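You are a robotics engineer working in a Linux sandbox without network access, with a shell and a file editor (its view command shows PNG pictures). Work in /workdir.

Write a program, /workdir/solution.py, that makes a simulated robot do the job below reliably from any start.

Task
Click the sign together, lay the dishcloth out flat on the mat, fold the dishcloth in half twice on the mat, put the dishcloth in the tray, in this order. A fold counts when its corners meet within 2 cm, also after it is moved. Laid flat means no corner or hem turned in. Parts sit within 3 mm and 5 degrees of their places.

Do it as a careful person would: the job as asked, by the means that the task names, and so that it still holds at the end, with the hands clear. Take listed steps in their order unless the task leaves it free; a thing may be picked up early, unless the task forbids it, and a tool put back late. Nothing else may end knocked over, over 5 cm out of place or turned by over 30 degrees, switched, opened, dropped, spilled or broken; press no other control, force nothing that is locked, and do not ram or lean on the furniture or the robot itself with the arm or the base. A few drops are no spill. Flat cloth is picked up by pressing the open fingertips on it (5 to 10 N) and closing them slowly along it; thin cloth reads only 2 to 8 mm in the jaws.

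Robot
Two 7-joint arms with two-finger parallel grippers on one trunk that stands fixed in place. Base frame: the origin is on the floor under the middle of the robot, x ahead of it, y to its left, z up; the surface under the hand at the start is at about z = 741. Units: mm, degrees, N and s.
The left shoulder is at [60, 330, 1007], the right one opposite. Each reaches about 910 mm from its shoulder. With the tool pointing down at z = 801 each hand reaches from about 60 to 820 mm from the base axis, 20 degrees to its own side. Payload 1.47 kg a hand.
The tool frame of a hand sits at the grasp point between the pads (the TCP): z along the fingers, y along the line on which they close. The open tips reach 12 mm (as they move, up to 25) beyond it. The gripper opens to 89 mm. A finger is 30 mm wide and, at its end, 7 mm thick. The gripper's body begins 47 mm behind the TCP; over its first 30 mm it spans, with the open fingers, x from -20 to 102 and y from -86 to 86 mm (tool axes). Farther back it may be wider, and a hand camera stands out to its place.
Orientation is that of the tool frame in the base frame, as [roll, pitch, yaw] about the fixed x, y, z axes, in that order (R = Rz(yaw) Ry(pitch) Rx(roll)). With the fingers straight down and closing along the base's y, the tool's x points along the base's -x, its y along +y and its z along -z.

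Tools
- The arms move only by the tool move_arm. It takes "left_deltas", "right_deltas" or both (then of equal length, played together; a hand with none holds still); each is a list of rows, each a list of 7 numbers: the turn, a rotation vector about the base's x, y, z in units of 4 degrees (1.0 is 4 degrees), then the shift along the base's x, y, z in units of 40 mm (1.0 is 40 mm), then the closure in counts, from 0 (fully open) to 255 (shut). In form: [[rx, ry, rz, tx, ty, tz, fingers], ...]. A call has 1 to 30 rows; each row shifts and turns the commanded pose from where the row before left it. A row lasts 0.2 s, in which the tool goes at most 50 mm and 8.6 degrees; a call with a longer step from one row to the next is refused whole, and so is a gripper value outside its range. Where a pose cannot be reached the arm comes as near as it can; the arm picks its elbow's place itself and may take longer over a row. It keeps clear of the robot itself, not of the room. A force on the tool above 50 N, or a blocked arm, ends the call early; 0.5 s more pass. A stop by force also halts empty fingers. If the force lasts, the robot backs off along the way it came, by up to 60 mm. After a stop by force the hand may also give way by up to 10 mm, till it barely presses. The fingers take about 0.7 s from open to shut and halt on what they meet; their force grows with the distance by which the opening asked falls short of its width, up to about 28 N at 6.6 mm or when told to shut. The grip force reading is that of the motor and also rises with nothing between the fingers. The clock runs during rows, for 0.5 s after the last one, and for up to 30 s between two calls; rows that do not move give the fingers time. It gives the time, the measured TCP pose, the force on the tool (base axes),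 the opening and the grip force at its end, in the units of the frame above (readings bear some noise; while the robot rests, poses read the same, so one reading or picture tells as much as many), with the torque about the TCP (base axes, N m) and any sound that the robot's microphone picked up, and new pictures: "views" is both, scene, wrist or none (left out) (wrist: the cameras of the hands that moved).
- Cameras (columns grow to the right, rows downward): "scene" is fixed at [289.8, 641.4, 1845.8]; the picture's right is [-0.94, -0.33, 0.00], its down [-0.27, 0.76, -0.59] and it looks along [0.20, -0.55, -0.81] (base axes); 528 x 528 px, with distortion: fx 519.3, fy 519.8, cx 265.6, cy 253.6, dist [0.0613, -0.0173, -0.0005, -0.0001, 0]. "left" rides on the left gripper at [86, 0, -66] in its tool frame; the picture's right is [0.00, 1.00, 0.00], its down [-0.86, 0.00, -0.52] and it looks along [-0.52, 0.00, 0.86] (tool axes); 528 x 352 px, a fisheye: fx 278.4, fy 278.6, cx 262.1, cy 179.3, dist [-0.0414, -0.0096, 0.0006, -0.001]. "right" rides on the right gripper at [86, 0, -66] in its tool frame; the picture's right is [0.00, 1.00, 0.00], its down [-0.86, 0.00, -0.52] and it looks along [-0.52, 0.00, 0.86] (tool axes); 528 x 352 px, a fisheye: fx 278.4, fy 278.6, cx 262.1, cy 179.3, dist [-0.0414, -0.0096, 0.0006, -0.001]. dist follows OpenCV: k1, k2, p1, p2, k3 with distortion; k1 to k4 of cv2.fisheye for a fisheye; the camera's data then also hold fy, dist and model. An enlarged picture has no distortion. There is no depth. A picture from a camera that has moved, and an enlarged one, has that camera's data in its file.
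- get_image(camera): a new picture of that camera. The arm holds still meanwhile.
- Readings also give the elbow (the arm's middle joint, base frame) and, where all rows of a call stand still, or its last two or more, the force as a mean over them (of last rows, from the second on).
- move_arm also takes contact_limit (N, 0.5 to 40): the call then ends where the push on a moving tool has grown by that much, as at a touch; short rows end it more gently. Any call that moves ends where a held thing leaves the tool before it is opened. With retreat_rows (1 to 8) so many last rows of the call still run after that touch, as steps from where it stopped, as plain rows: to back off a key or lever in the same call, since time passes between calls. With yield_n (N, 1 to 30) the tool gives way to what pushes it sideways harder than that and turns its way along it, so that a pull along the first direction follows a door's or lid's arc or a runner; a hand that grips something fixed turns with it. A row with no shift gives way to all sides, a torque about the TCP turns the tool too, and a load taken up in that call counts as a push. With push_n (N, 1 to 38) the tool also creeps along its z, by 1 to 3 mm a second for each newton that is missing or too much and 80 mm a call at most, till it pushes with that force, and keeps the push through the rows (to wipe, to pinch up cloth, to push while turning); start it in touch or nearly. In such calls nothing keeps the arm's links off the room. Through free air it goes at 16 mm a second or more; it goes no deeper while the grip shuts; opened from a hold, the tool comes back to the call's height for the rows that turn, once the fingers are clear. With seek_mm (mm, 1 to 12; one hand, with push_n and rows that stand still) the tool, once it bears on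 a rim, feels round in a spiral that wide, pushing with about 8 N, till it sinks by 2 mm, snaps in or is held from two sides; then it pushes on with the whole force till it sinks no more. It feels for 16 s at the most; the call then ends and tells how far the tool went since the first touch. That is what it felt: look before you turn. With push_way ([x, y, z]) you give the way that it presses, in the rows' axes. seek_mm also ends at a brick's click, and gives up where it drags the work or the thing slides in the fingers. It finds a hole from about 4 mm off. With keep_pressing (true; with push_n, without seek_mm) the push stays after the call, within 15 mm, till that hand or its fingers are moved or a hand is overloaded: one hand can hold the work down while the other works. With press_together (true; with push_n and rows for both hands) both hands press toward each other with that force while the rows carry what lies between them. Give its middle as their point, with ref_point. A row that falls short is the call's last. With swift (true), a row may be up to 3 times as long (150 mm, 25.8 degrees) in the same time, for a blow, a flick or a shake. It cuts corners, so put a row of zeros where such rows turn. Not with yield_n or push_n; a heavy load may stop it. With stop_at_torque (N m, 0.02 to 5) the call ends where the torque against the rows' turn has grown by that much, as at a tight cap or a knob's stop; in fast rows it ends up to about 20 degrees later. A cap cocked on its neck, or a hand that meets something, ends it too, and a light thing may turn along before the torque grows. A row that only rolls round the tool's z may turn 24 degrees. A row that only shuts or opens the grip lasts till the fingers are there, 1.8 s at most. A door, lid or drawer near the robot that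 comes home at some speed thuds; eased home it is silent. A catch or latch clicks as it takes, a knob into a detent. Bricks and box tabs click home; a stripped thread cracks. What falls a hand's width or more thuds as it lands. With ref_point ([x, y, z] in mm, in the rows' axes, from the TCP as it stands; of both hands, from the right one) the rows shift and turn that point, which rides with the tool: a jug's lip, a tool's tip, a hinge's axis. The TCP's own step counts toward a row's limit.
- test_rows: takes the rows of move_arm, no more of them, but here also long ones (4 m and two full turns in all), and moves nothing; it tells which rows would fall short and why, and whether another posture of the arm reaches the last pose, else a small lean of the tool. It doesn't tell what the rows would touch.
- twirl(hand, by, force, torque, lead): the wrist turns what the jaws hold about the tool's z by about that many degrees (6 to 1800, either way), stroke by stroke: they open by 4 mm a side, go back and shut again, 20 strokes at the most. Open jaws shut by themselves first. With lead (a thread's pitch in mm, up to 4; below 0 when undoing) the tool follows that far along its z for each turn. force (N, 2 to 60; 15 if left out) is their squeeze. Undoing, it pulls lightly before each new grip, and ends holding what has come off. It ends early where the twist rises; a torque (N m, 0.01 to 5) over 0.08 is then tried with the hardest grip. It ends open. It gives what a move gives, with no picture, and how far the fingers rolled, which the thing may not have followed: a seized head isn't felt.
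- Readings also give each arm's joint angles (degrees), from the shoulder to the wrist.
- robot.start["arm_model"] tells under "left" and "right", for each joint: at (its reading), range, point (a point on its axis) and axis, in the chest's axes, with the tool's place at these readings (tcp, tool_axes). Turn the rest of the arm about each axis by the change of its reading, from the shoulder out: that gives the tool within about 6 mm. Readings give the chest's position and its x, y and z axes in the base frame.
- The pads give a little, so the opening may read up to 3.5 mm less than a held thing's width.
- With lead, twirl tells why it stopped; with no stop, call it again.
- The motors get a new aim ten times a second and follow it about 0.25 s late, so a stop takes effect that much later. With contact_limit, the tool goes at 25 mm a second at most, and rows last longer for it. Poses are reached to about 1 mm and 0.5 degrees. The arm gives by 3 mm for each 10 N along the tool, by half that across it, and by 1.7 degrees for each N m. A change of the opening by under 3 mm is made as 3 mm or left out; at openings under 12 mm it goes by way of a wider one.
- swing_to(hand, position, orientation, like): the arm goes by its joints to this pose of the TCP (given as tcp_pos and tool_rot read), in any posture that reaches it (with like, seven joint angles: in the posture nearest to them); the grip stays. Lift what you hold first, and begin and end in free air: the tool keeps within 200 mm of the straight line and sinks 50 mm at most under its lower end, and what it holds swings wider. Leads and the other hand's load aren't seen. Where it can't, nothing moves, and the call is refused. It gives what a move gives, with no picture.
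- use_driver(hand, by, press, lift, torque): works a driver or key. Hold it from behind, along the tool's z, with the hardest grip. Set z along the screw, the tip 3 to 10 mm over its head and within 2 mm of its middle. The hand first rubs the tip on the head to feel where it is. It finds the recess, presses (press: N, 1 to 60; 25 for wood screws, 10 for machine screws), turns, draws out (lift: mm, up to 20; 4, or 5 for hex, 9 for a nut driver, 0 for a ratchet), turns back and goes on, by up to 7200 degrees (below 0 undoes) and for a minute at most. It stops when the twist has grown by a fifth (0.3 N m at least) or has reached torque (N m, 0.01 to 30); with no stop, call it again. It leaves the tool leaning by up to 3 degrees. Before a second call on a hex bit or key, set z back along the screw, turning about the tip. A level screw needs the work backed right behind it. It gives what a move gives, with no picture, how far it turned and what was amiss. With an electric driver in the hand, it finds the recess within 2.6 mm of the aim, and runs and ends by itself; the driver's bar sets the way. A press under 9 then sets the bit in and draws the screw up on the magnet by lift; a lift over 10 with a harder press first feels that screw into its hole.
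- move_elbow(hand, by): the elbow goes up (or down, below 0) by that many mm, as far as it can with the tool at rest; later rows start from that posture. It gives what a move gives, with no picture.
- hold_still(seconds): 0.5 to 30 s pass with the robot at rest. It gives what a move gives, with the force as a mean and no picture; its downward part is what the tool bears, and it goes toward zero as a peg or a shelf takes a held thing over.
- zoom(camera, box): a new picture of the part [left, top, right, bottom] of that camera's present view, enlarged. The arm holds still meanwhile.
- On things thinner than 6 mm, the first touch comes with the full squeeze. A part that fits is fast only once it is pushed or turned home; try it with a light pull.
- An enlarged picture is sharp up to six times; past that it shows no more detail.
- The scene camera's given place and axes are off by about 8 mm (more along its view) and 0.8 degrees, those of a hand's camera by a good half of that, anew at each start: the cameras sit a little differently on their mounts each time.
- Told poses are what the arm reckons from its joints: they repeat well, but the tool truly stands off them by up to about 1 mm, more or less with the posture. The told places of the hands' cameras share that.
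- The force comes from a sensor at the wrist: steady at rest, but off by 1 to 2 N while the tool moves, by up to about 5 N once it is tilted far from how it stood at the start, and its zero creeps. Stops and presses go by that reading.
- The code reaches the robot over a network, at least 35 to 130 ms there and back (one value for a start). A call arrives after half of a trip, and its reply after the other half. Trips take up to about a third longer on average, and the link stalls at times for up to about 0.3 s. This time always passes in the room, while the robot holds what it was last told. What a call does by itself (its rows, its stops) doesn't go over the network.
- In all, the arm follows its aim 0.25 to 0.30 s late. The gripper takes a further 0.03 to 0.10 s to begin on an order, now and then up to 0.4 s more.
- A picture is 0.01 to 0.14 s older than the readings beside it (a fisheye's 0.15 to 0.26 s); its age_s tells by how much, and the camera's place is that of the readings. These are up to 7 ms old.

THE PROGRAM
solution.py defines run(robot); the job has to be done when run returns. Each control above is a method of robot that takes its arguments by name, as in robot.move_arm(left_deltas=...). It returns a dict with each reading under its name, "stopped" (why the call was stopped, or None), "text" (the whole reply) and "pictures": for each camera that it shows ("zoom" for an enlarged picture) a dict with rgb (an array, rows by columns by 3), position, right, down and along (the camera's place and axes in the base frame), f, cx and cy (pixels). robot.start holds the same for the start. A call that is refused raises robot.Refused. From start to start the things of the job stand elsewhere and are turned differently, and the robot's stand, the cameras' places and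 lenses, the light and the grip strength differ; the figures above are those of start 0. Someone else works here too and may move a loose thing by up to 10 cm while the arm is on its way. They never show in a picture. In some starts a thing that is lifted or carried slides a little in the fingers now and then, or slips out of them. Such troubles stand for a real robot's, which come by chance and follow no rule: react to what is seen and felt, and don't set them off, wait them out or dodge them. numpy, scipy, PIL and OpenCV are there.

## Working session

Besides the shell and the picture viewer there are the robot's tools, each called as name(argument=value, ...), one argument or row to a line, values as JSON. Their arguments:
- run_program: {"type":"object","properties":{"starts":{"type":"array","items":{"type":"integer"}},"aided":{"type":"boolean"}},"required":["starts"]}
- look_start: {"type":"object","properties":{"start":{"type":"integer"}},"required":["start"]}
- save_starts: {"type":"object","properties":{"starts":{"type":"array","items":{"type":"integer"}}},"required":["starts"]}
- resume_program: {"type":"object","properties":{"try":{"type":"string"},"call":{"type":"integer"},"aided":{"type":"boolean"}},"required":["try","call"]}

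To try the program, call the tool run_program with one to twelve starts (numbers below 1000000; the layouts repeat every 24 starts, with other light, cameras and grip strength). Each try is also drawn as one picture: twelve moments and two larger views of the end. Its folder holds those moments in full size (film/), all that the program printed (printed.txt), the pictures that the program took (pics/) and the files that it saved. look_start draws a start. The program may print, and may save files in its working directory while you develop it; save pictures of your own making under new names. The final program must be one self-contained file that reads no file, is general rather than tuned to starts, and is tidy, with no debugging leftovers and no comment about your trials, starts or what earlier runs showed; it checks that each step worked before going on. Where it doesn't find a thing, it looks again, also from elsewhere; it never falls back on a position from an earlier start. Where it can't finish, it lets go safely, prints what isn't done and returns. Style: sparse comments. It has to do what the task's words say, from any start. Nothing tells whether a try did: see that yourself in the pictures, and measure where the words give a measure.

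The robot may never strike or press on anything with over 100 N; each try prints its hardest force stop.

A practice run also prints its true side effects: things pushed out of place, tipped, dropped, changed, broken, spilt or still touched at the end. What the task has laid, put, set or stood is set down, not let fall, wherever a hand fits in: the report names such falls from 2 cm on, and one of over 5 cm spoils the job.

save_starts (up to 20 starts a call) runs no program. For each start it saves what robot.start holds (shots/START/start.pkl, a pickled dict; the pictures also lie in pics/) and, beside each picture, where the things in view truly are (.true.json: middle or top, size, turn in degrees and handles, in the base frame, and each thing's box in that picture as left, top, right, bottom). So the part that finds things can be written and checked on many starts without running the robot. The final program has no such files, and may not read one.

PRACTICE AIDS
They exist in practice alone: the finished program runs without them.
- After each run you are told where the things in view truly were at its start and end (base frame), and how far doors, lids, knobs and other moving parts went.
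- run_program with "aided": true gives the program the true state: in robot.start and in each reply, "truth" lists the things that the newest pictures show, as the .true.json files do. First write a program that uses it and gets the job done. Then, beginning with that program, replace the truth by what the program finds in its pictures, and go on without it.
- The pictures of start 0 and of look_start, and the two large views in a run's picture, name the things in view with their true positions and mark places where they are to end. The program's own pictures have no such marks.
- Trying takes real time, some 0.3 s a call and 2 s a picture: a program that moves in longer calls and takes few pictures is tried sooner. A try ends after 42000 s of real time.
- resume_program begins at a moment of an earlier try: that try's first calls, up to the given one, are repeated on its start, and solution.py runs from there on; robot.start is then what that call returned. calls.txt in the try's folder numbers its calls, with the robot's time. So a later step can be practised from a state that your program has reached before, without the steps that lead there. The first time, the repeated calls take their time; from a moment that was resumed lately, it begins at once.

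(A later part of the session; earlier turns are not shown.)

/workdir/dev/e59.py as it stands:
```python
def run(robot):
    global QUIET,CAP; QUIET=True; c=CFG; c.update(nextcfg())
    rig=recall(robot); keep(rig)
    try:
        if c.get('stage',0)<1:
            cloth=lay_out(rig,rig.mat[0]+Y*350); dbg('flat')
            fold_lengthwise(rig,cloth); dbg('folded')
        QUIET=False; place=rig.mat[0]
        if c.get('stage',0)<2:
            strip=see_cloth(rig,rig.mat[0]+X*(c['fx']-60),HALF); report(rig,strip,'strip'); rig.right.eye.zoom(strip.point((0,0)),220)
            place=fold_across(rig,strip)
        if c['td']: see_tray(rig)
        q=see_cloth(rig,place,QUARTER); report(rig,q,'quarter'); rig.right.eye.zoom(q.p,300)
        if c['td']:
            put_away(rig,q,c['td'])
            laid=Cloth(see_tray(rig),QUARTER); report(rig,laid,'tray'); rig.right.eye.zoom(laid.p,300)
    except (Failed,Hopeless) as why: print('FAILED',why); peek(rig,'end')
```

```bash
cd /workdir && ls && wc -l src/*.py dev/e59.py
```

```text
dev
lastz.sh
lastz2.sh
mk.sh
ms.sh
pics
pk.sh
runs
shots
solution.py
src
start0
states
tmp
  398 src/a_core.py
   81 src/b_view.py
  124 src/c_fit.py
  221 src/d_parts.py
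  121 src/dbg.py
  290 src/e_chart.py
   71 src/f_plan.py
  292 src/g_sign.py
  228 src/h_cloth.py
  170 src/i_fold.py
   36 src/j_main.py
   17 dev/e59.py
 2049 total
```

```bash
cd /workdir && cat src/i_fold.py src/j_main.py src/dbg.py dev/e59.py
```

```text
# ---------------------------------------------------------------- folding

def ease(n):
    return (1 - cos(180 * ramp(n))) / 2


def fold_track(p, R, middle, goal, way, hang, twist=0.0):
    """Lifts the cloth till it hangs, turns it about its middle and lays it down, dragging the hem at first so that it trails."""
    lay = polyline([(-hang - 100, hang), (-hang - 80, hang - 10), (60 - hang, hang - 50), (0, 4)], 16)
    top = goal - way * (hang + 100)
    moves = [(middle + Z * hang * t, 0) for t in (0, *ramp(hang // 12))]
    moves += [(middle + (top - middle) * t + Z * hang, twist * t) for t in (*ease(14), 1, 1, 1)]
    moves += [(goal + way * d + Z * z, twist) for d, z in lay]
    return [(centre + turn(Z, angle) @ (p - middle), turn(Z, angle) @ R) for centre, angle in moves]


def pinch(hands, least, opening):
    closing = [(None, None, opening)] * 5 + [(None, None, opening * (1 - t)) for t in ramp(8)] + [(None, None, 0)] * 2
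    together(hands, [closing] * len(hands), push_n=CFG['pp'], push_way=[0, 0, -1])
    dbg2('pinch', [float(hand.width) for hand in hands])
    if min(hand.width for hand in hands) < least:
        together(hands, [[(hand.aim_p + Z * 6, None, w) for w in (20, 40, 50, 50)] for hand in hands])
        rise(hands)
        raise Failed("the cloth was not pinched")


def fold(rig, pair, way, least, opening=50):
    """Pinches the two ends of a middle line, lifts the cloth till it hangs double and lays it down this way."""
    hands = approach(pair, opening)
    pinch(hands, least, opening)
    n = 13 if opening > 50 else 18
    together(hands, [[(p, R, None) for p, R in stance.track[1:n]] + [(None, None, None)] * 3 for stance in pair]); hung(rig, 'up', unit(at(hands[0].p - hands[1].p, 0)))
    together(hands, [[(p, R, None) for p, R in stance.track[n:]] for stance in pair])
    together(hands, [[(hand.aim_p + way * w / 2, None, w) for w in (10, 20, 30, 40, 50, 50)] for hand in hands])
    rise(hands)


def fold_lengthwise(rig, cloth):
    """Leaves the lower layer a little proud, for the second fold to take hold of."""
    ends = (cloth.corners[1] + cloth.corners[2]) / 2, (cloth.corners[0] + cloth.corners[3]) / 2
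    middle, along = (ends[0] + ends[1]) / 2, unit(ends[0] - ends[1])
    away = np.cross(along, Z)
    goal = middle + away * ((rig.mat[0] - middle) @ away + CFG['fx'])
    choices = []
    for hand, end in zip(rig.hands, ends):
        p = end - along * hand.sign * 22 - away * CFG['off'] + Z * tip(50)
        choices.append(stances(hand, [fold_track(p, tool(bearing(along) + spin + CFG['psi']), middle, goal, away, 151) for spin in (0, 180)], 50))
    fold(rig, best_pair(*choices), away, 1.2, 50.01)


def fold_across(rig, strip):
    """One hand takes the crease, the other the lower layer's margin, which carries the upper layer with it."""
    c = CFG
    half = ((strip.corners.mean(0) - strip.p) @ strip.R)[0] + c['hy']
    grips = []
    for side, lean, inset, skew in ((1, c['ln'], c['inn'], 0), (-1, c['lf'], c['inf'], c['sk'])):
        R = tool(bearing(strip.R[:, 1] * side) + c['psi2'], -lean)
        grips.append((strip.point((half - skew, strip.edge(1, side, half) - side * inset)) - R @ (15, 0, tip(c['o2'])), R))
    middle = strip.point((half, 0))
    for twist, (sense, reach), near in itertools.product((0, 15, 25), ((-1, 100), (-1, 60), (-1, 130), (-1, 25), (-1, 155)), (1, 0)):
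        way = turn(Z, twist * (2 * near - 1)) @ strip.R[:, 0] * sense
        goal = at((middle[0], rig.mat[0][1]), MAT) + way * reach
        with contextlib.suppress(Failed):
            pair = best_pair(*(stances(hand, [fold_track(*grips[near != i], middle, goal, way, 210, twist * (2 * near - 1))], c['o2'], marks=16)
                               for i, hand in enumerate(rig.hands)), c['apart'])
            break
    else:
        raise Failed("the hands cannot reach the cloth")
    dbg2('way', twist, reach, sense, near, 'grips', [fmt(p + R @ (15, 0, tip(c['o2'])) - rig.mat[0]) for p, R in grips])
    fold(rig, pair, way, c['least2'], c['o2'])
    together(rig.hands, [hand.line(hand.aim_p + Y * hand.sign * 110 + Z * 60, rows=6) for hand in rig.hands])
    return goal - way * 100


def scoop_place(cloth, end, bite):
    """Where the tool starts to scoop the middle of this end of the cloth."""
    side = cloth.edge(1, -1, end * (cloth.size[0] / 2 - 35)) + 68 - CFG['so']
    return cloth.point((cloth.edge(0, end, side, 25) - end * (bite / 2 - 4), side)) + Z * (tip(bite + 8) + 2)


def scoop(stance, outward, bite, thickness, least):
    """Takes all layers at an edge: one finger holds them down while the other, bearing on the mat, sweeps them up."""
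    hand, opening, (p, R), axis = stance.hand, bite + 8, stance.track[0], np.cross(outward, Z)
    roll = np.degrees(thickness / (opening + 7))
    approach([stance], opening)
    hand.play(hand.line(R=turn(axis, -roll) @ R) + [(None, None, None)] * 3)
    idle, unloaded = hand.torque, hand.force
    push = CFG['push']; aim = (CFG['share'] - 0.5) * (opening + 7)
    for _ in range(5):
        together([hand], [[(None, turn(axis, -roll) @ R, None)] * 6], push_n=push)
        load = hand.force - unloaded
        lever = (1000 * (hand.torque - idle) @ axis - tip(opening) * load @ outward) / max(load[2], 3)
        dbg2('lever %.1f aim %.1f roll %.2f' % (lever, aim, roll), hand.p, load, hand.width)
        if abs(lever - aim) < 4:
            break
        roll += (aim - lever) * push / 320
    start = hand.aim_p
    sweep = [(start - outward * opening / 2 * t, turn(axis, -roll - CFG['droll'] * t) @ R, opening * (1 - t)) for t in ramp(CFG['sweep'])]
    together([hand], [sweep + [(None, None, 0)] * 6], push_n=push)
    w, low = float(hand.width), hand.aim_p
    together([hand], [hand.line(low + Z * 30 - outward * 3, R, step=8) + [(None, None, None)] * 2])
    dbg('scoop', w, float(hand.width)); CFG['read'] = w, float(hand.width); CFG['C'] = corners_true(hand.rig, True)
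    if hand.width < least:
        together([hand], [hand.line(low + Z * 10, step=8) + [(low + Z * 10 + outward * w / 2, None, w) for w in range(14, 85, 14)]])
        rise([hand])
        raise Failed("not all layers of the cloth were taken")


def see_tray(rig):
    """Places the tray afresh and returns a chart of it."""
    rig.left.park()
    tray = rig.fixtures["tray"][0]
    views = [view for d in (-70, 70) for view in look_down(rig.right, at(tray.centre, TABLE) + tray.R[:, 0] * d)]
    if not views:
        raise Failed("no camera can be brought over the tray")
    find_tray(rig, Chart(views))
    centre = rig.fixtures["tray"][0].centre
    return Chart(views, centre - (210, 130, 0), centre + (210, 130, 0))


@contextlib.contextmanager
def hollow_tray(rig):
    """Lets the tray count by its sloping walls alone."""
    tray = rig.fixtures["tray"][0]
    rig.fixtures["tray"] = [Box(tray.centre + tray.R[:, axis] * sign * (tray.half[axis] - inset), tray.R @ turn((Y, -X)[axis], sign * lean),
                                np.where(np.arange(3) == axis, 6, (*(2 * tray.half[:2]), 64 / cos(lean))))
                            for axis, inset, lean in ((0, 33, 45), (1, 22, 32)) for sign in (1, -1)]
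    try:
        yield tray
    finally:
        rig.fixtures["tray"] = [tray]


def ways_into(tray, p, outward, hang):
    """Tracks that lift the cloth by its end, carry it and lay it down along the tray, the tool leaning ahead of it."""
    lay = polyline([(-150, hang + 75), (-125, hang + 5), (-76, hang - 30), (14, 22)], 14)
    for way, spin, lean in itertools.product((-1, 1), (90, -90), (45, 36)):
        ahead, R = tray.R[:, 0] * way, tool(bearing(outward) + spin)
        axis, twist = np.cross(Z, ahead), wrap(bearing(ahead) - bearing(outward))
        leaning = turn(axis, lean) @ turn(Z, twist) @ R
        laying = [(at(tray.centre, 744) + ahead * d + Z * z - leaning[:, 2] * tip(0), leaning) for d, z in lay]
        top = p + Z * (hang + 45) - outward * 40
        lifting = [(p + (top - p) * t, R) for t in ramp(12)]
        carrying = [(top + (laying[0][0] - top) * t + Z * 30 * sin(180 * t), turn(axis, lean * t) @ turn(Z, twist * t) @ R)
                    for t in (1 - cos(180 * ramp(30))) / 2]
        parted = laying[-1][0] + turn(axis, lean) @ -ahead * 14
        leaving = [(parted + ahead * 70 * t + Z * 36 * max(0, t - 0.4), leaning) for t in ramp(8)]
        yield [(p, R), *lifting, *carrying, *laying, *leaving], (45 - lean) / 3 + way


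def put_away(rig, quarter, bite):
    """Scoops up the cloth by its open end and lays it into the tray, where that end unrolls over the lower finger."""
    hand, outward = rig.right, turn(Z, CFG['sy']) @ quarter.R[:, 0] * CFG['end']
    p = scoop_place(quarter, CFG['end'], bite)
    with hollow_tray(rig) as tray:
        tracks, drawbacks = zip(*ways_into(tray, p - outward * (bite / 2 + 7) + Z * 30, outward, 215 - bite))
        stance = easiest(stances(hand, [[(p, track[0][1]), *track] for track in tracks], 34, np.array(drawbacks), 24))
    dbg2('way', stance.cost.round(1), stance.track[-1][1][:, 2])
    scoop(stance, outward, bite, 4.0, CFG['least'])
    rows = [(p, R, None) for p, R in stance.track[2:]]
    together([hand], [rows[:12] + [(None, None, None)] * 2]); hung(rig, 'lift', hand.R[:, 0])
    together([hand], [rows[12:42] + [(None, None, None)] * 2]); hung(rig, 'hang', hand.R[:, 0])
    together([hand], [rows[42:-8]])
    dbg2('laid', float(hand.width))
    up = hand.aim_R[:, 1] * np.sign(hand.aim_R[2, 1])
    together([hand], [[(hand.aim_p + up * (w - 6) / 2, None, w) for w in (14, 22, 34, 34)] + rows[-8:]])
    rise([hand])
    hand.move(at(tray.centre, 960), tool(bearing(hand.aim_R[:, 0] + hand.aim_R[:, 2] * 1e-6)))


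# ---------------------------------------------------------------- the job

def persist(rig, step):
    """Runs a step, which begins by looking, until it has worked."""
    for attempt in range(3):
        try:
            return step(rig, attempt)
        except Failed as why:
            print(f"Trying again: {why}.")
            back_off(rig)
    raise Hopeless("it failed three times")


def first_fold(rig, attempt):
    fold_lengthwise(rig, lay_out(rig, rig.mat[0] + Y * (0 if attempt else 350)))


def second_fold(rig, attempt):
    strip = see_cloth(rig, rig.mat[0] + X * 35, HALF)
    report(rig, strip, 'strip')
    if not strip.is_neat():
        raise Failed("the first fold is not neat")
    fold_across(rig, strip, CFG['d'] + 4 * attempt)


def into_tray(rig, attempt):
    see_tray(rig)
    quarter = see_cloth(rig, rig.mat[0] + X * 35, QUARTER)
    report(rig, quarter, 'quarter'); rig.right.eye.zoom(quarter.p, 260)
    if not quarter.is_neat():
        raise Failed("the second fold is not neat")
    put_away(rig, quarter, CFG['td'] + 3 * attempt)
    laid = Cloth(see_tray(rig), QUARTER)
    report(rig, laid, 'tray'); rig.right.eye.zoom(laid.p, 300)

# ======== development only
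import pickle, time
np.set_printoptions(precision=2, suppress=True, linewidth=200)
LOG = []; CAP=1300; VERBOSE=False
_call = Rig.call
def _logged(self, control, **a):
    if len(LOG)>CAP: raise Hopeless("call cap")
    r = _call(self, control, **a); LOG.append(r); return r
Rig.call = _logged
def show(h, tag=''):
    r = h.rig.reading; s = h.side
    extra = ' / '.join(l for l in r['text'].split('\n') if l and not l.startswith(('left_', 'right_', 'chest', 'time', 'left joints', 'right joints')))
    print(tag, '#%d' % len(LOG), 't', r['time'], s[0], r[s + '_tcp_pos'], r[s + '_tool_rot'], 'F', r[s + '_ft_force'], 'T', r[s + '_wrist_torque'], 'w', r[s + '_gripper_width'], 'q', np.round(r[s + '_joint angles']).astype(int).tolist(), extra)
def truth(rig, name, say=True):
    for r in LOG[::-1] + [rig.robot.start]:
        t = [t for t in r.get('truth') or [] if t['name'] == name]
        if t:
            if say: print('  T', name, [(k.get('centre', k.get('top')), k.get('yaw'), k.get('tilt'), k.get('foot_top_z')) for k in t])
            return t
def dzoom(h, P, size):
    p, R = h.p, h.R
    Q = np.array([[0, 1, 0], [-.8567, 0, -.5158], [-.5158, 0, .8567]]) @ (R.T @ (P - p) - [86, 0, -66])
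    r = np.hypot(Q[0], Q[1]) + 1e-9; th = np.arctan2(r, Q[2]); d = th * (1 - .0414 * th ** 2)
    u = 278 * d * Q[:2] / r + [264, 176]; hw = min(174, size / 2 / norm(Q) * 278); u = np.clip(u, hw, [528 - hw, 352 - hw])
    return h.rig.call('zoom', camera=h.side, box=[int(u[0] - hw), int(u[1] - hw), int(u[0] + hw), int(u[1] + hw)])['pictures']['zoom']
def dlook(P, yaw, elev, dist):
    R = tool(yaw, 90 - elev + 31)
    return np.array(P) - R @ [-.5158, 0, .8567] * dist - R @ [86, 0, -66], R
def nextcfg():
    import fcntl; lock=open('/workdir/dev/lock','w'); fcntl.flock(lock,fcntl.LOCK_EX)
    L = open('/workdir/dev/cfgs.txt').read().strip().split('\n'); open('/workdir/dev/cfgs.txt', 'w').write('\n'.join(L[1:]) + '\n'); print('CFG', L[0]); return eval('dict(%s)' % L[0])
def true_part(t):
    cls={'sign foot':Foot,'sign post':Post,'card frame':Frame,'offer card':Card,'header clip':Clip}[t['name']]
    R=turn(Z,t['yaw'])
    if cls is Post and t['tilt']>45: R=R@turn(Y,90)
    if cls is Card: R=R@turn(X,-t['tilt'])
    q=cls(np.zeros(3),R); q.place(np.array(t['centre'],float)-R[:,2]*q.height/2,R)
    if cls in (Foot,Frame) and q.p[2]<745: q.place(at(q.p,TABLE),R)
    return q
def true_scene(rig,T):
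    M=np.array(T['mat'][0]['top']); F=at(M+[225,100,0],740)
    rig.parts=[Foot(F,turn(Z,-90))]+[true_part(t) for n in ('sign post','card frame','offer card','header clip') for t in T[n]]
    c=T['offer card'][0]; rig.fixtures['block']=[Box(at(np.array(c['centre'])-heading(c['yaw']+90)*1.5,TABLE+10),turn(Z,c['yaw']),(76,28,20))]
    t=T['show tray'][0]; rig.fixtures['tray']=[Box(at(t['top'],771),turn(Z,t['yaw']),(275,407,63))]
    t=T['leaflet'][0] if 'leaflet' in T else dict(centre=F+[185,30,0],yaw=-90)
    c=np.array(t['centre'],float); R=turn(Z,t['yaw'])
    rig.fixtures['leaflet']=[Box(at(c,873)+R@[0,s*46,0],R@turn(X,s*19),(420,10,282)) for s in (1,-1)]
    return M
_measure=measure; SHOTS=[]; KEEP=False; MUTE=None
def measure(rig,part,views,*a,**k):
    p0,R0=part.centre,part.R; before=part.pose; s=_measure(rig,part,views,*a,**k)
    if KEEP: pickle.dump(dict(name=part.name,before=before,after=part.pose,held=bool(part.holder),a=a,k=k,screens=[(b.centre,b.R,b.half*2) for b in screens(rig,part)],views=[({**v.picture,'rgb':cv2.imencode('.png',v.picture['rgb'])[1]},v.p,v.R,v.width,v.mount) for v in views]),open('m%03d.pkl'%len(SHOTS),'wb'))
    if MUTE is not None: MUTE.append(s)
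    else: (dbg if s<.62 or norm(part.centre-p0)>3.5 else dbg2)('  meas m%d'%len(SHOTS),part.name,'sup %.2f'%s,part.centre.round(1),'d',(part.centre-p0).round(1),turn_between(R0,part.R).round(1))
    for v in views:
        im=(255*(v.rgb/255)**.7).astype(np.uint8); pts=np.vstack([outline(v,placed(m.look()[0],*m.pose),screens(rig,m),2)[0] for m in rig.parts if m.stands_on(part)])
        for u in v.project(pts): cv2.circle(im,tuple((u*8).round().astype(int).tolist()),11,(0,255,0),-1,shift=3)
        cv2.putText(im,'%d %s %.2f'%(len(LOG),part.name,s),(5,30),0,1,(255,0,255),2); cv2.imwrite('m%03d.jpg'%len(SHOTS),im[...,::-1]); SHOTS.append(0)
    return s
def all_truth(rig):
    T={}
    for r in [rig.robot.start]+LOG:
        for t in r.get('truth') or []: T.setdefault(t['name'],{})[tuple(np.round(np.array(t.get('centre',t.get('top')))/30)) if 'post' in t['name'] else 0]=t
    return {k:list(v.values()) for k,v in T.items()}

def dbg2(*a): print('#%d'%len(LOG),*a,file=open('log.txt','a'))
def dbg(*a): dbg2(*a); QUIET or print('#%d'%len(LOG),*a)
QUIET=False
_rec=recognise
def recognise(rig,part,eye):
    global MUTE
    MUTE=[]; ok=_rec(rig,part,eye); (dbg2 if ok else dbg)(' rec m%d'%len(SHOTS),part.name,ok,np.round(MUTE,2),part.centre.round()); MUTE=None
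    return ok
def corners_true(rig,fresh=False):
    if fresh: rig.call('get_image',camera='scene')
    t=truth(rig,'dishcloth',False)
    return np.array(t[0]['own_corners']) if t else np.zeros((4,3))
def spread(C): return max(norm(a-c) for a in C for c in C)
def fmt(a): return str(np.round(a).astype(int).tolist()).replace(' ','')
ORDER=[]
def report(rig,cloth,tag):
    C=corners_true(rig,True); M=rig.mat[0]; head='%s m%.2f a%.2f yaw %.0f'%(tag,cloth.match,cloth.area/cloth.size.prod(),cloth.yaw)
    if not C.any(): return dbg(head)
    dbg2(tag,fmt(C-M))
    if tag in ('open','cover'):
        err=max(min(norm(c[:2]-k[:2]) for k in cloth.corners) for c in C)
        return dbg(head,'at',fmt((cloth.p-M)[:2]),'warp %.0f err %.0f'%(cloth.warp,err))
    if tag=='strip': return dbg(head,'top-bottom',fmt((C[0]-C[1])@cloth.R[:,:2]),fmt((C[3]-C[2])@cloth.R[:,:2]))
    out=cloth.R[:,0]*np.sign((C.mean(0)-cloth.p)@cloth.R[:,0]); side=cloth.R[:,1]*np.sign((C.mean(0)-cloth.p)@cloth.R[:,1])
    dbg(head,fmt((C[[0,2,3]]-C[1])@np.array([-side,out]).T),'SPREAD %.0f'%spread(C))
def hung(rig,tag,u):
    C=corners_true(rig,True); w=[float(h.width) for h in rig.hands if h.opening==0]
    if not C.any(): return dbg(tag,w)
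    if spread(C)>200: return dbg2(tag,fmt((C[0]-C[1])@np.array([u,-Z]).T),fmt((C[3]-C[2])@np.array([u,-Z]).T),w)
    u=u*np.sign((truth(rig,'dishcloth',False)[0]['centre']-C.mean(0))@u); dbg(tag,fmt((C[[0,2,3]]-C[1])@np.array([u,-Z]).T),'S%.0f'%spread(C),w)
def recall(robot):
    p=[t for t in robot.start['truth'] if t['name']=='dishcloth'][0]['centre']
    for n in range(24):
        for f in __import__('glob').glob('/workdir/shots/%d/pics/*.true.json'%n):
            j=__import__('json').load(open(f)); j=j if isinstance(j,list) else next(v for v in j.values() if isinstance(v,list))
            if any(t['name']=='dishcloth' and norm(np.subtract(t['centre'],p))<2.5 for t in j):
                rig=restore(robot,sorted(__import__('glob').glob('/workdir/states/%d.pkl'%(72+n)))[0]); fake_sign(rig); return rig
def keep(rig,name='state.pkl'):
    pickle.dump(dict(mat=rig.mat,low=rig.low,high=rig.high,fixtures={k:[(b.centre,b.R,b.half*2) for b in v] for k,v in rig.fixtures.items()},parts=[(q.name,q.pose) for q in rig.parts],mounts=[h.eye.mount for h in rig.hands]),open(name,'wb'))
def restore(robot,path):
    st=pickle.load(open(path,'rb')); rig=Rig(robot); rig.mat,rig.low,rig.high=st['mat'],st['low'],st['high']
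    rig.fixtures={k:[Box(*b) for b in v] for k,v in st['fixtures'].items()}
    rig.parts=[{'foot':Foot,'post':Post,'frame':Frame,'card':Card,'clip':Clip}[n](*pose) for n,pose in st['parts']]
    for h,m in zip(rig.hands,st['mounts']): h.eye.mount,h.eye.calibrated=m,True
    return rig
def fake_sign(rig):
    f=rig.all(Foot)[0]; rig.fixtures['sign']=[Box(f.p+Z*85,f.R,(96,22,170))]
CFG=dict(td=30,d=44,d1=18,push=11,share=.58,droll=2.2,sweep=10,end=-1,least=0,pics=1,pp=6,fx=60,off=0,hy=0,sk=4,psi=8,psi2=0,so=0,sy=0,apart=10,ln=12,lf=12,inn=3,inf=8,o2=50,least2=0)
def peek(rig,tag,zoom=None):
    C=corners_true(rig,True); dbg(tag,fmt(C-rig.mat[0]),'spread %.0f'%spread(C) if spread(C)<100 else '')
    return C
def shot(rig,tag):
    if not CFG['pics']: return
    peek(rig,tag); pic=LOG[-1]['pictures']['scene']; v=View(pic,Z,np.eye(3),0); u=v.project(at(rig.mat[0],800)); u=np.clip(u,110,418)
    rig.call('zoom',camera='scene',box=[int(k) for k in (*(u-110),*(u+110))])
def run(robot):
    global QUIET,CAP; QUIET=True; c=CFG; c.update(nextcfg())
    rig=recall(robot); keep(rig)
    try:
        if c.get('stage',0)<1:
            cloth=lay_out(rig,rig.mat[0]+Y*350); dbg('flat')
            fold_lengthwise(rig,cloth); dbg('folded')
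        QUIET=False; place=rig.mat[0]
        if c.get('stage',0)<2:
            strip=see_cloth(rig,rig.mat[0]+X*(c['fx']-60),HALF); report(rig,strip,'strip'); rig.right.eye.zoom(strip.point((0,0)),220)
            place=fold_across(rig,strip)
        if c['td']: see_tray(rig)
        q=see_cloth(rig,place,QUARTER); report(rig,q,'quarter'); rig.right.eye.zoom(q.p,300)
        if c['td']:
            put_away(rig,q,c['td'])
            laid=Cloth(see_tray(rig),QUARTER); report(rig,laid,'tray'); rig.right.eye.zoom(laid.p,300)
    except (Failed,Hopeless) as why: print('FAILED',why); peek(rig,'end')
```

```bash
cd /workdir && cat src/h_cloth.py src/f_plan.py
```

```text
# ---------------------------------------------------------------- seeing the cloth

OPEN, HALF, QUARTER = (400, 282), (400, 141), (200, 141)
CORNERS = np.array([(-1, -1), (1, -1), (1, 1), (-1, 1)])


class Cloth:
    """The cloth's outline as a rectangle of the given size; x runs along it, to the left or away from the robot."""

    def __init__(self, chart, size):
        fabric, ground = chart.layer("cloth", MAT + 1), sum(chart.layer(shade, MAT + 1) for shade in ("mat", "table", "tray"))
        ground = np.minimum(ground, 1)
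        mask = largest(grown(grown(grown(fabric > 0.5, 3), -8), 5))
        self.size, self.area = np.array(size, float), mask.sum() * CELL ** 2
        self.match, self.p, self.yaw = chart.slab(np.float32(mask) - ground, size, range(-44, 136, 4))
        fall = np.dstack(np.gradient(cv2.GaussianBlur(np.float32(mask), (0, 0), 1.5)))
        rim = mask & ~grown(mask, -CELL) & grown(ground > 0.5, 8)
        self.rim = (chart.grid[rim] - unit(fall[rim] + 1e-9) * CELL / 2 - self.p[:2]) @ self.R[:2, :2]
        self.corners = np.array([self.point(self.corner(signs)) for signs in CORNERS])

    R = property(lambda self: turn(Z, self.yaw))

    @property
    def warp(self):
        """How far the worst corner lies from that of a true rectangle."""
        ideal, seen = (CORNERS * self.size / 2) @ (1, 1j), (self.corners - self.corners.mean(0)) @ (1, 1j, 0)
        return np.abs(seen - ideal * np.exp(1j * np.angle(np.vdot(ideal, seen)))).max()

    def is_neat(self, match=0.88):
        return self.match > match and 0.9 < self.area / self.size.prod() < 1.15

    def point(self, local):
        return at(self.p + self.R[:, :2] @ local, MAT)

    def edge(self, axis, sign, place, reach=40):
        """Where the outline crosses this axis on this side, at a place along the other axis."""
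        across, along = self.rim[:, axis], self.rim[:, 1 - axis]
        near = ((np.abs(across - sign * self.size[axis] / 2) < 25) & (np.abs(along - place) < reach)
                & (np.abs(along) < self.size[1 - axis] / 2 - 14))
        if near.sum() < 8:
            return sign * self.size[axis] / 2
        return least_squares(lambda v: v[0] + v[1] * (along[near] - place) - across[near],
                             (np.median(across[near]), 0), loss="soft_l1").x[0]

    def corner(self, signs):
        return np.array([self.edge(axis, signs[axis], signs[1 - axis] * self.size[1 - axis] / 2, 90) for axis in (0, 1)])


def look_down(hand, place):
    """A list with a wide picture of this place from above; it is empty if the hand cannot get there."""
    spots = hand.eye.vantages(place, (0, hand.outward(place)), (31, 40, 50), (400,), 12)
    hand.grip(89)
    for spot in sorted(spots, key=lambda spot: spot[3] + 10 * spot[1][2, 2] + 4 * abs(spot[1][1, 0]))[:2]:
        with contextlib.suppress(Failed):
            hand.go(*spot[:3])
            return [hand.eye.wide()]
    return []


def bare_chart(rig, views, leftmost=np.inf):
    if not views:
        raise Failed("no camera can be brought over the cloth")
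    chart = Chart(views, rig.low - 12, np.minimum(rig.high, (np.inf, leftmost)))
    mask_known(rig, chart)
    return chart


def see_cloth(rig, centre, size):
    """Measures the cloth in a picture by each hand."""
    views = []
    for hand in rig.hands:
        hand.other.park()
        views += look_down(hand, centre + Y * hand.sign * size[0] / 5)
    return Cloth(bare_chart(rig, views), size)


# ---------------------------------------------------------------- laying the cloth out

Stance = collections.namedtuple("Stance", "cost hand track posture bodies")


def stances(hand, tracks, opening, drawbacks=0, marks=7):
    """Those tracks of poses that the arm can follow, the easiest first."""
    marks = np.linspace(0, len(tracks[0]) - 1, marks).astype(int)
    p, R = (np.array([[track[i][k] for track in tracks] for i in marks]) for k in (0, 1))
    first, worst = hand.chain.postures(p[0] + Z * 60, R[0])
    q, bodies = first, []
    for pose in zip(p, R):
        q, strain = hand.chain.solve(*pose, q, relax=6)
        worst = np.maximum(worst, strain)
        bodies.append(hand.body(q, opening))
    bodies = np.stack(bodies, 1)
    gap = hand.rig.clearance(bodies, floor=False).min(1)
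    cost = worst + np.maximum(0, 25 - gap) / 3 + drawbacks
    return [Stance(cost[i], hand, tracks[i], first[i], bodies[i]) for i in cost.argsort() if worst[i] < 15 and gap[i] > 4]


def easiest(choices):
    if not choices:
        raise Failed("the hand cannot reach the cloth")
    return choices[0]


def best_pair(lefts, rights, apart=45):
    """The easiest two stances in which the arms keep apart."""
    for pair in sorted(itertools.product(lefts, rights), key=lambda pair: pair[0].cost + pair[1].cost)[:1500]:
        a, b = (stance.bodies[:, stance.bodies[0, :, 3] > 10] for stance in pair)
        if (norm(a[:, :, None, :3] - b[:, None, :, :3]) - a[:, :, None, 3] - b[:, None, :, 3]).min() > apart:
            return pair
    raise Failed("the hands cannot reach the cloth")


def together(hands, tracks, **options):
    """Plays the tracks to their ends; cloth that merely brushes past open fingers is no reason to stop."""
    rig = hands[0].rig
    while tracks[0]:
        stopped = rig.play(dict(zip(hands, tracks)), **options)
        if stopped and ("left the tool" not in stopped or all(track[0][2] is None and hand.opening == 0
                                                              for hand, track in zip(hands, tracks))):
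            raise Failed(stopped)
        tracks = [track[rig.rows_played:] for track in tracks]


def approach(chosen, opening):
    """Brings the hands to just above the beginnings of their tracks."""
    hands = [stance.hand for stance in chosen]
    order = sorted(chosen, key=lambda stance: stance.hand.sign * stance.track[0][0][1])
    order[0].hand.other.park()
    for stance in order:
        stance.hand.grip(opening)
        stance.hand.go(stance.track[0][0] + Z * 60, stance.track[0][1], stance.posture)
    together(hands, [[(stance.track[0][0] + Z * z, None, None) for z in (40, 22, 10, 5, 5)] for stance in chosen])
    return hands


def rise(hands):
    together(hands, [[(hand.aim_p + Z * z, None, None) for z in (8, 20, 40, 65, 90)] for hand in hands])


def pressings(hand, way, places):
    """Stances for pressing on one of these places of the cloth (along, across, drawback) as it goes its way."""
    tracks, drawbacks = [], []
    for (along, across, drawback), spin, tilt in itertools.product(places, range(0, 360, 45), (0, 22)):
        tips = [at(pose, MAT) + turn(Z, pose[2]) @ (along, across, 0) for pose in way]
        tools = [tool(pose[2] + spin, tilt) for pose in way]
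        if min(p[0] for p in tips) > hand.rig.low[0] + 36:
            tracks.append([(p - R[:, 2] * tip(45) + Z * 15 * sin(tilt), R) for p, R in zip(tips, tools)])
            drawbacks.append(drawback + tilt / 3)
    return stances(hand, tracks, 45, np.array(drawbacks)) if tracks else []


def slide(chosen):
    """Draws the cloth along under the fingertips."""
    hands = approach(chosen, 45)
    press = dict(push_n=6, push_way=[0, 0, -1])
    together(hands, [[(None, None, None)] * 5 for _ in hands], **press)
    together(hands, [[(at(p, stance.hand.aim_p[2]), R, None) for p, R in stance.track] for stance in chosen], **press)
    rise(hands)


def uncover(rig):
    """Draws the cloth back from the parts, as far as it can hang over the table's edge without sliding off."""
    cloth = see_cloth(rig, rig.mat[0] + Y * 350, OPEN)
    report(rig, cloth, 'cover')
    far = (cloth.corners[1] + cloth.corners[2]) / 2
    pull = min(85, far[0] - rig.low[0] - 250)
    if pull > 20 and abs(cloth.yaw) < 40:
        way = np.linspace(at(cloth.p, cloth.yaw), at(cloth.p - X * pull, cloth.yaw), 8)
        choices = []
        for hand in rig.hands:
            sides = hand.sign * np.array([105, 75, 45])
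            alongs = (rig.low[0] + 42 + pull - cloth.p[0] + sides * sin(cloth.yaw)) / cos(cloth.yaw)
            choices.append(pressings(hand, way, list(zip(alongs, sides, (0, 2, 5)))))
        slide(best_pair(*choices))


def way_round(cloth, centre, yaw):
    """Poses (x, y, yaw) that swing the cloth round its far corner, which first draws back from what stands behind."""
    corner = np.array([200, -141, 0])
    start, end = cloth.p + cloth.R @ corner, centre + turn(Z, yaw) @ corner
    way = []
    for t in np.linspace(0, 1, 2 + int((7 * abs(yaw - cloth.yaw) + norm(end - start)) / 18)):
        shares = (min(1, 2.5 * t), t * t, 0) if start[0] > end[0] else (min(1, 2.5 * t), t, 0)
        now = cloth.yaw + (yaw - cloth.yaw) * t
        way.append(at(start + (end - start) * shares - turn(Z, now) @ corner, now))
    return way


def swing_round(rig, cloth, centre, yaw):
    way = way_round(cloth, centre, yaw)
    pair = best_pair(pressings(rig.left, way, [(160, -105, 0), (125, -105, 3), (160, -60, 3)]),
                     pressings(rig.right, way, [(along, -105, along / 15 + 11) for along in range(-155, 30, 20)]))
    dbg('slide', [(float(s.cost.round(1)), fmt((s.track[0][0] - cloth.p) @ cloth.R)) for s in pair])
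    slide(pair)


def square_up(rig, cloth, centre, yaw):
    """Draws the two corners of one long edge to their places, which pulls the rest straight."""
    R = turn(Z, yaw)
    misses = CORNERS * OPEN / 2 - ((cloth.corners - centre) @ R)[:, :2]
    pair = max(((1, 0), (2, 3)), key=lambda pair: sum(norm(misses[i]) + misses[i, 1] * CORNERS[i, 1] for i in pair))
    choices = []
    for hand, i in zip(rig.hands, pair):
        begin = cloth.corners[i] - R[:, :2] @ (CORNERS[i] * 36)
        end = begin + R[:, :2] @ (misses[i] + CORNERS[i] * (2, 0))
        choices.append(pressings(hand, np.linspace(at(begin, yaw), at(end, yaw), 8), [(0, 0, 0)]))
    dbg('square', pair, fmt(misses))
    slide(best_pair(*choices))


def lay_out(rig, place):
    centre, yaw = rig.mat
    hem = centre + np.linspace((-141, -200, 10), (141, -200, 10), 9)
    goal = centre + Y * np.clip(35 - rig.fixtures["tray"][0].distance(hem).min(), 0, 14)
    for _ in range(6):
        cloth = see_cloth(rig, place, OPEN)
        report(rig, cloth, 'open')
        on_mat = (np.abs((cloth.corners - centre) @ turn(Z, yaw))[:, :2] < (160, 226)).all()
        if on_mat and cloth.warp < 7:
            return cloth
        if norm(cloth.p - goal) > 45 or abs(cloth.yaw - yaw - 90) > 12:
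            swing_round(rig, cloth, goal, yaw + 90)
        else:
            square_up(rig, cloth, goal, yaw + 90)
        place = centre
    raise Hopeless("the cloth could not be laid out on the mat")


# ---------------------------------------------------------------- choosing grips

HOVER = 50.0


def compose(pose, local):
    return pose[0] + pose[1] @ local[0], pose[1] @ local[1]


def opening_for(width):
    return float(np.clip(width + 15, 28, 89))


def effort(hand, grips, poses, part=None):
    """How hard each grip is in each pose, infinite if impossible: as the part is taken, or as the given part is held."""
    cost, free = np.full((len(grips), len(poses)), np.inf), []
    for (i, grip), (j, pose) in itertools.product(enumerate(grips), enumerate(poses)):
        p, R = compose(pose, grip.hold if part else grip.take)
        if norm(p - 240 * R[:, 2] - hand.chain.shoulder) > 760 or R[2, 2] > -0.1:
            continue
        balls = hand.shape(p + np.outer((0, 0.4, 1), Z * HOVER), np.tile(R, (3, 1, 1)), opening_for(grip.width))
        above = balls[0, :, 2] - balls[0, :, 3] - TABLE
        gap = hand.rig.clearance(balls, [part], floor=False).min()
        if gap > 2 and above.min() > -1 and above[balls[0, :, 3] > 8].min() > 5:
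            free.append((i, j, p, R, max(0, 6 - gap) / 2))
    if free:
        i, j, p, R, tight = map(np.array, zip(*free))
        q, strain = hand.chain.postures(p, R)
        strain = np.maximum(strain, hand.chain.solve(p + Z * HOVER, R, q, relax=0)[1])
        clear = hand.rig.clearance(hand.chain.links(q), [part]) > 10
        cost[i, j] = np.where((strain < 25) & clear, strain + tight, np.inf)
    return cost


def best_few(hand, grips, cost, count):
    order = np.argsort(cost)[:min(count, np.isfinite(cost).sum())]
    return hand, [grips[i] for i in order], np.array(cost)[order]


def cheapest(ways, poses, part):
    """For each pose, the (cost, hand, grip) that brings the part there best."""
    best = [(np.inf, None, None)] * len(poses)
    for hand, grips, cost in ways:
        total = effort(hand, grips, poses, part) + cost[:, None]
        for j in range(len(poses) if grips else 0):
            if total[:, j].min() < best[j][0]:
                best[j] = total[:, j].min(), hand, grips[total[:, j].argmin()]
    return best


def plan(rig, part, seat, spot):
    """Hand, grip, pose and whether that is the seat; if not, it is a pose on the spot from which the seat is in reach."""
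    seats = [(seat[0], seat[1] @ turn(Z, spin)) for spin in part.spins]
    grips = part.grips()
    costs = [(hand, effort(hand, grips, [part.pose])[:, 0] + [grip.drawback for grip in grips]) for hand in rig.hands]
    firm = [best_few(hand, grips, np.where([grip.firm for grip in grips], cost, np.inf), 20) for hand, cost in costs]
    plans = [(*way, pose, True) for way, pose in zip(cheapest(firm, seats, part), seats)]
    rests = part.rests(spot)
    if min(way[0] for way in plans) > 9 and rests:
        finals = [grip for grip in type(part)(*rests[0]).grips() if grip.firm and grip.drawback < 2]
        onward = [best_few(hand, finals, effort(hand, finals, seats, part).min(1) + [grip.drawback for grip in finals], 4)
                  for hand in rig.hands]
        first = cheapest([best_few(hand, grips, cost, 8) for hand, cost in costs], rests, part)
        for (cost, hand, grip), then, pose in zip(first, cheapest(onward, rests, part), rests):
            plans.append((0.6 * (cost + then[0]) + 5, hand, grip, pose, False))
    best = min(plans, key=lambda way: way[0])
    if best[0] > 60:
        raise Failed(f"no hand can take the {part.name}")
    return best[1:]
```

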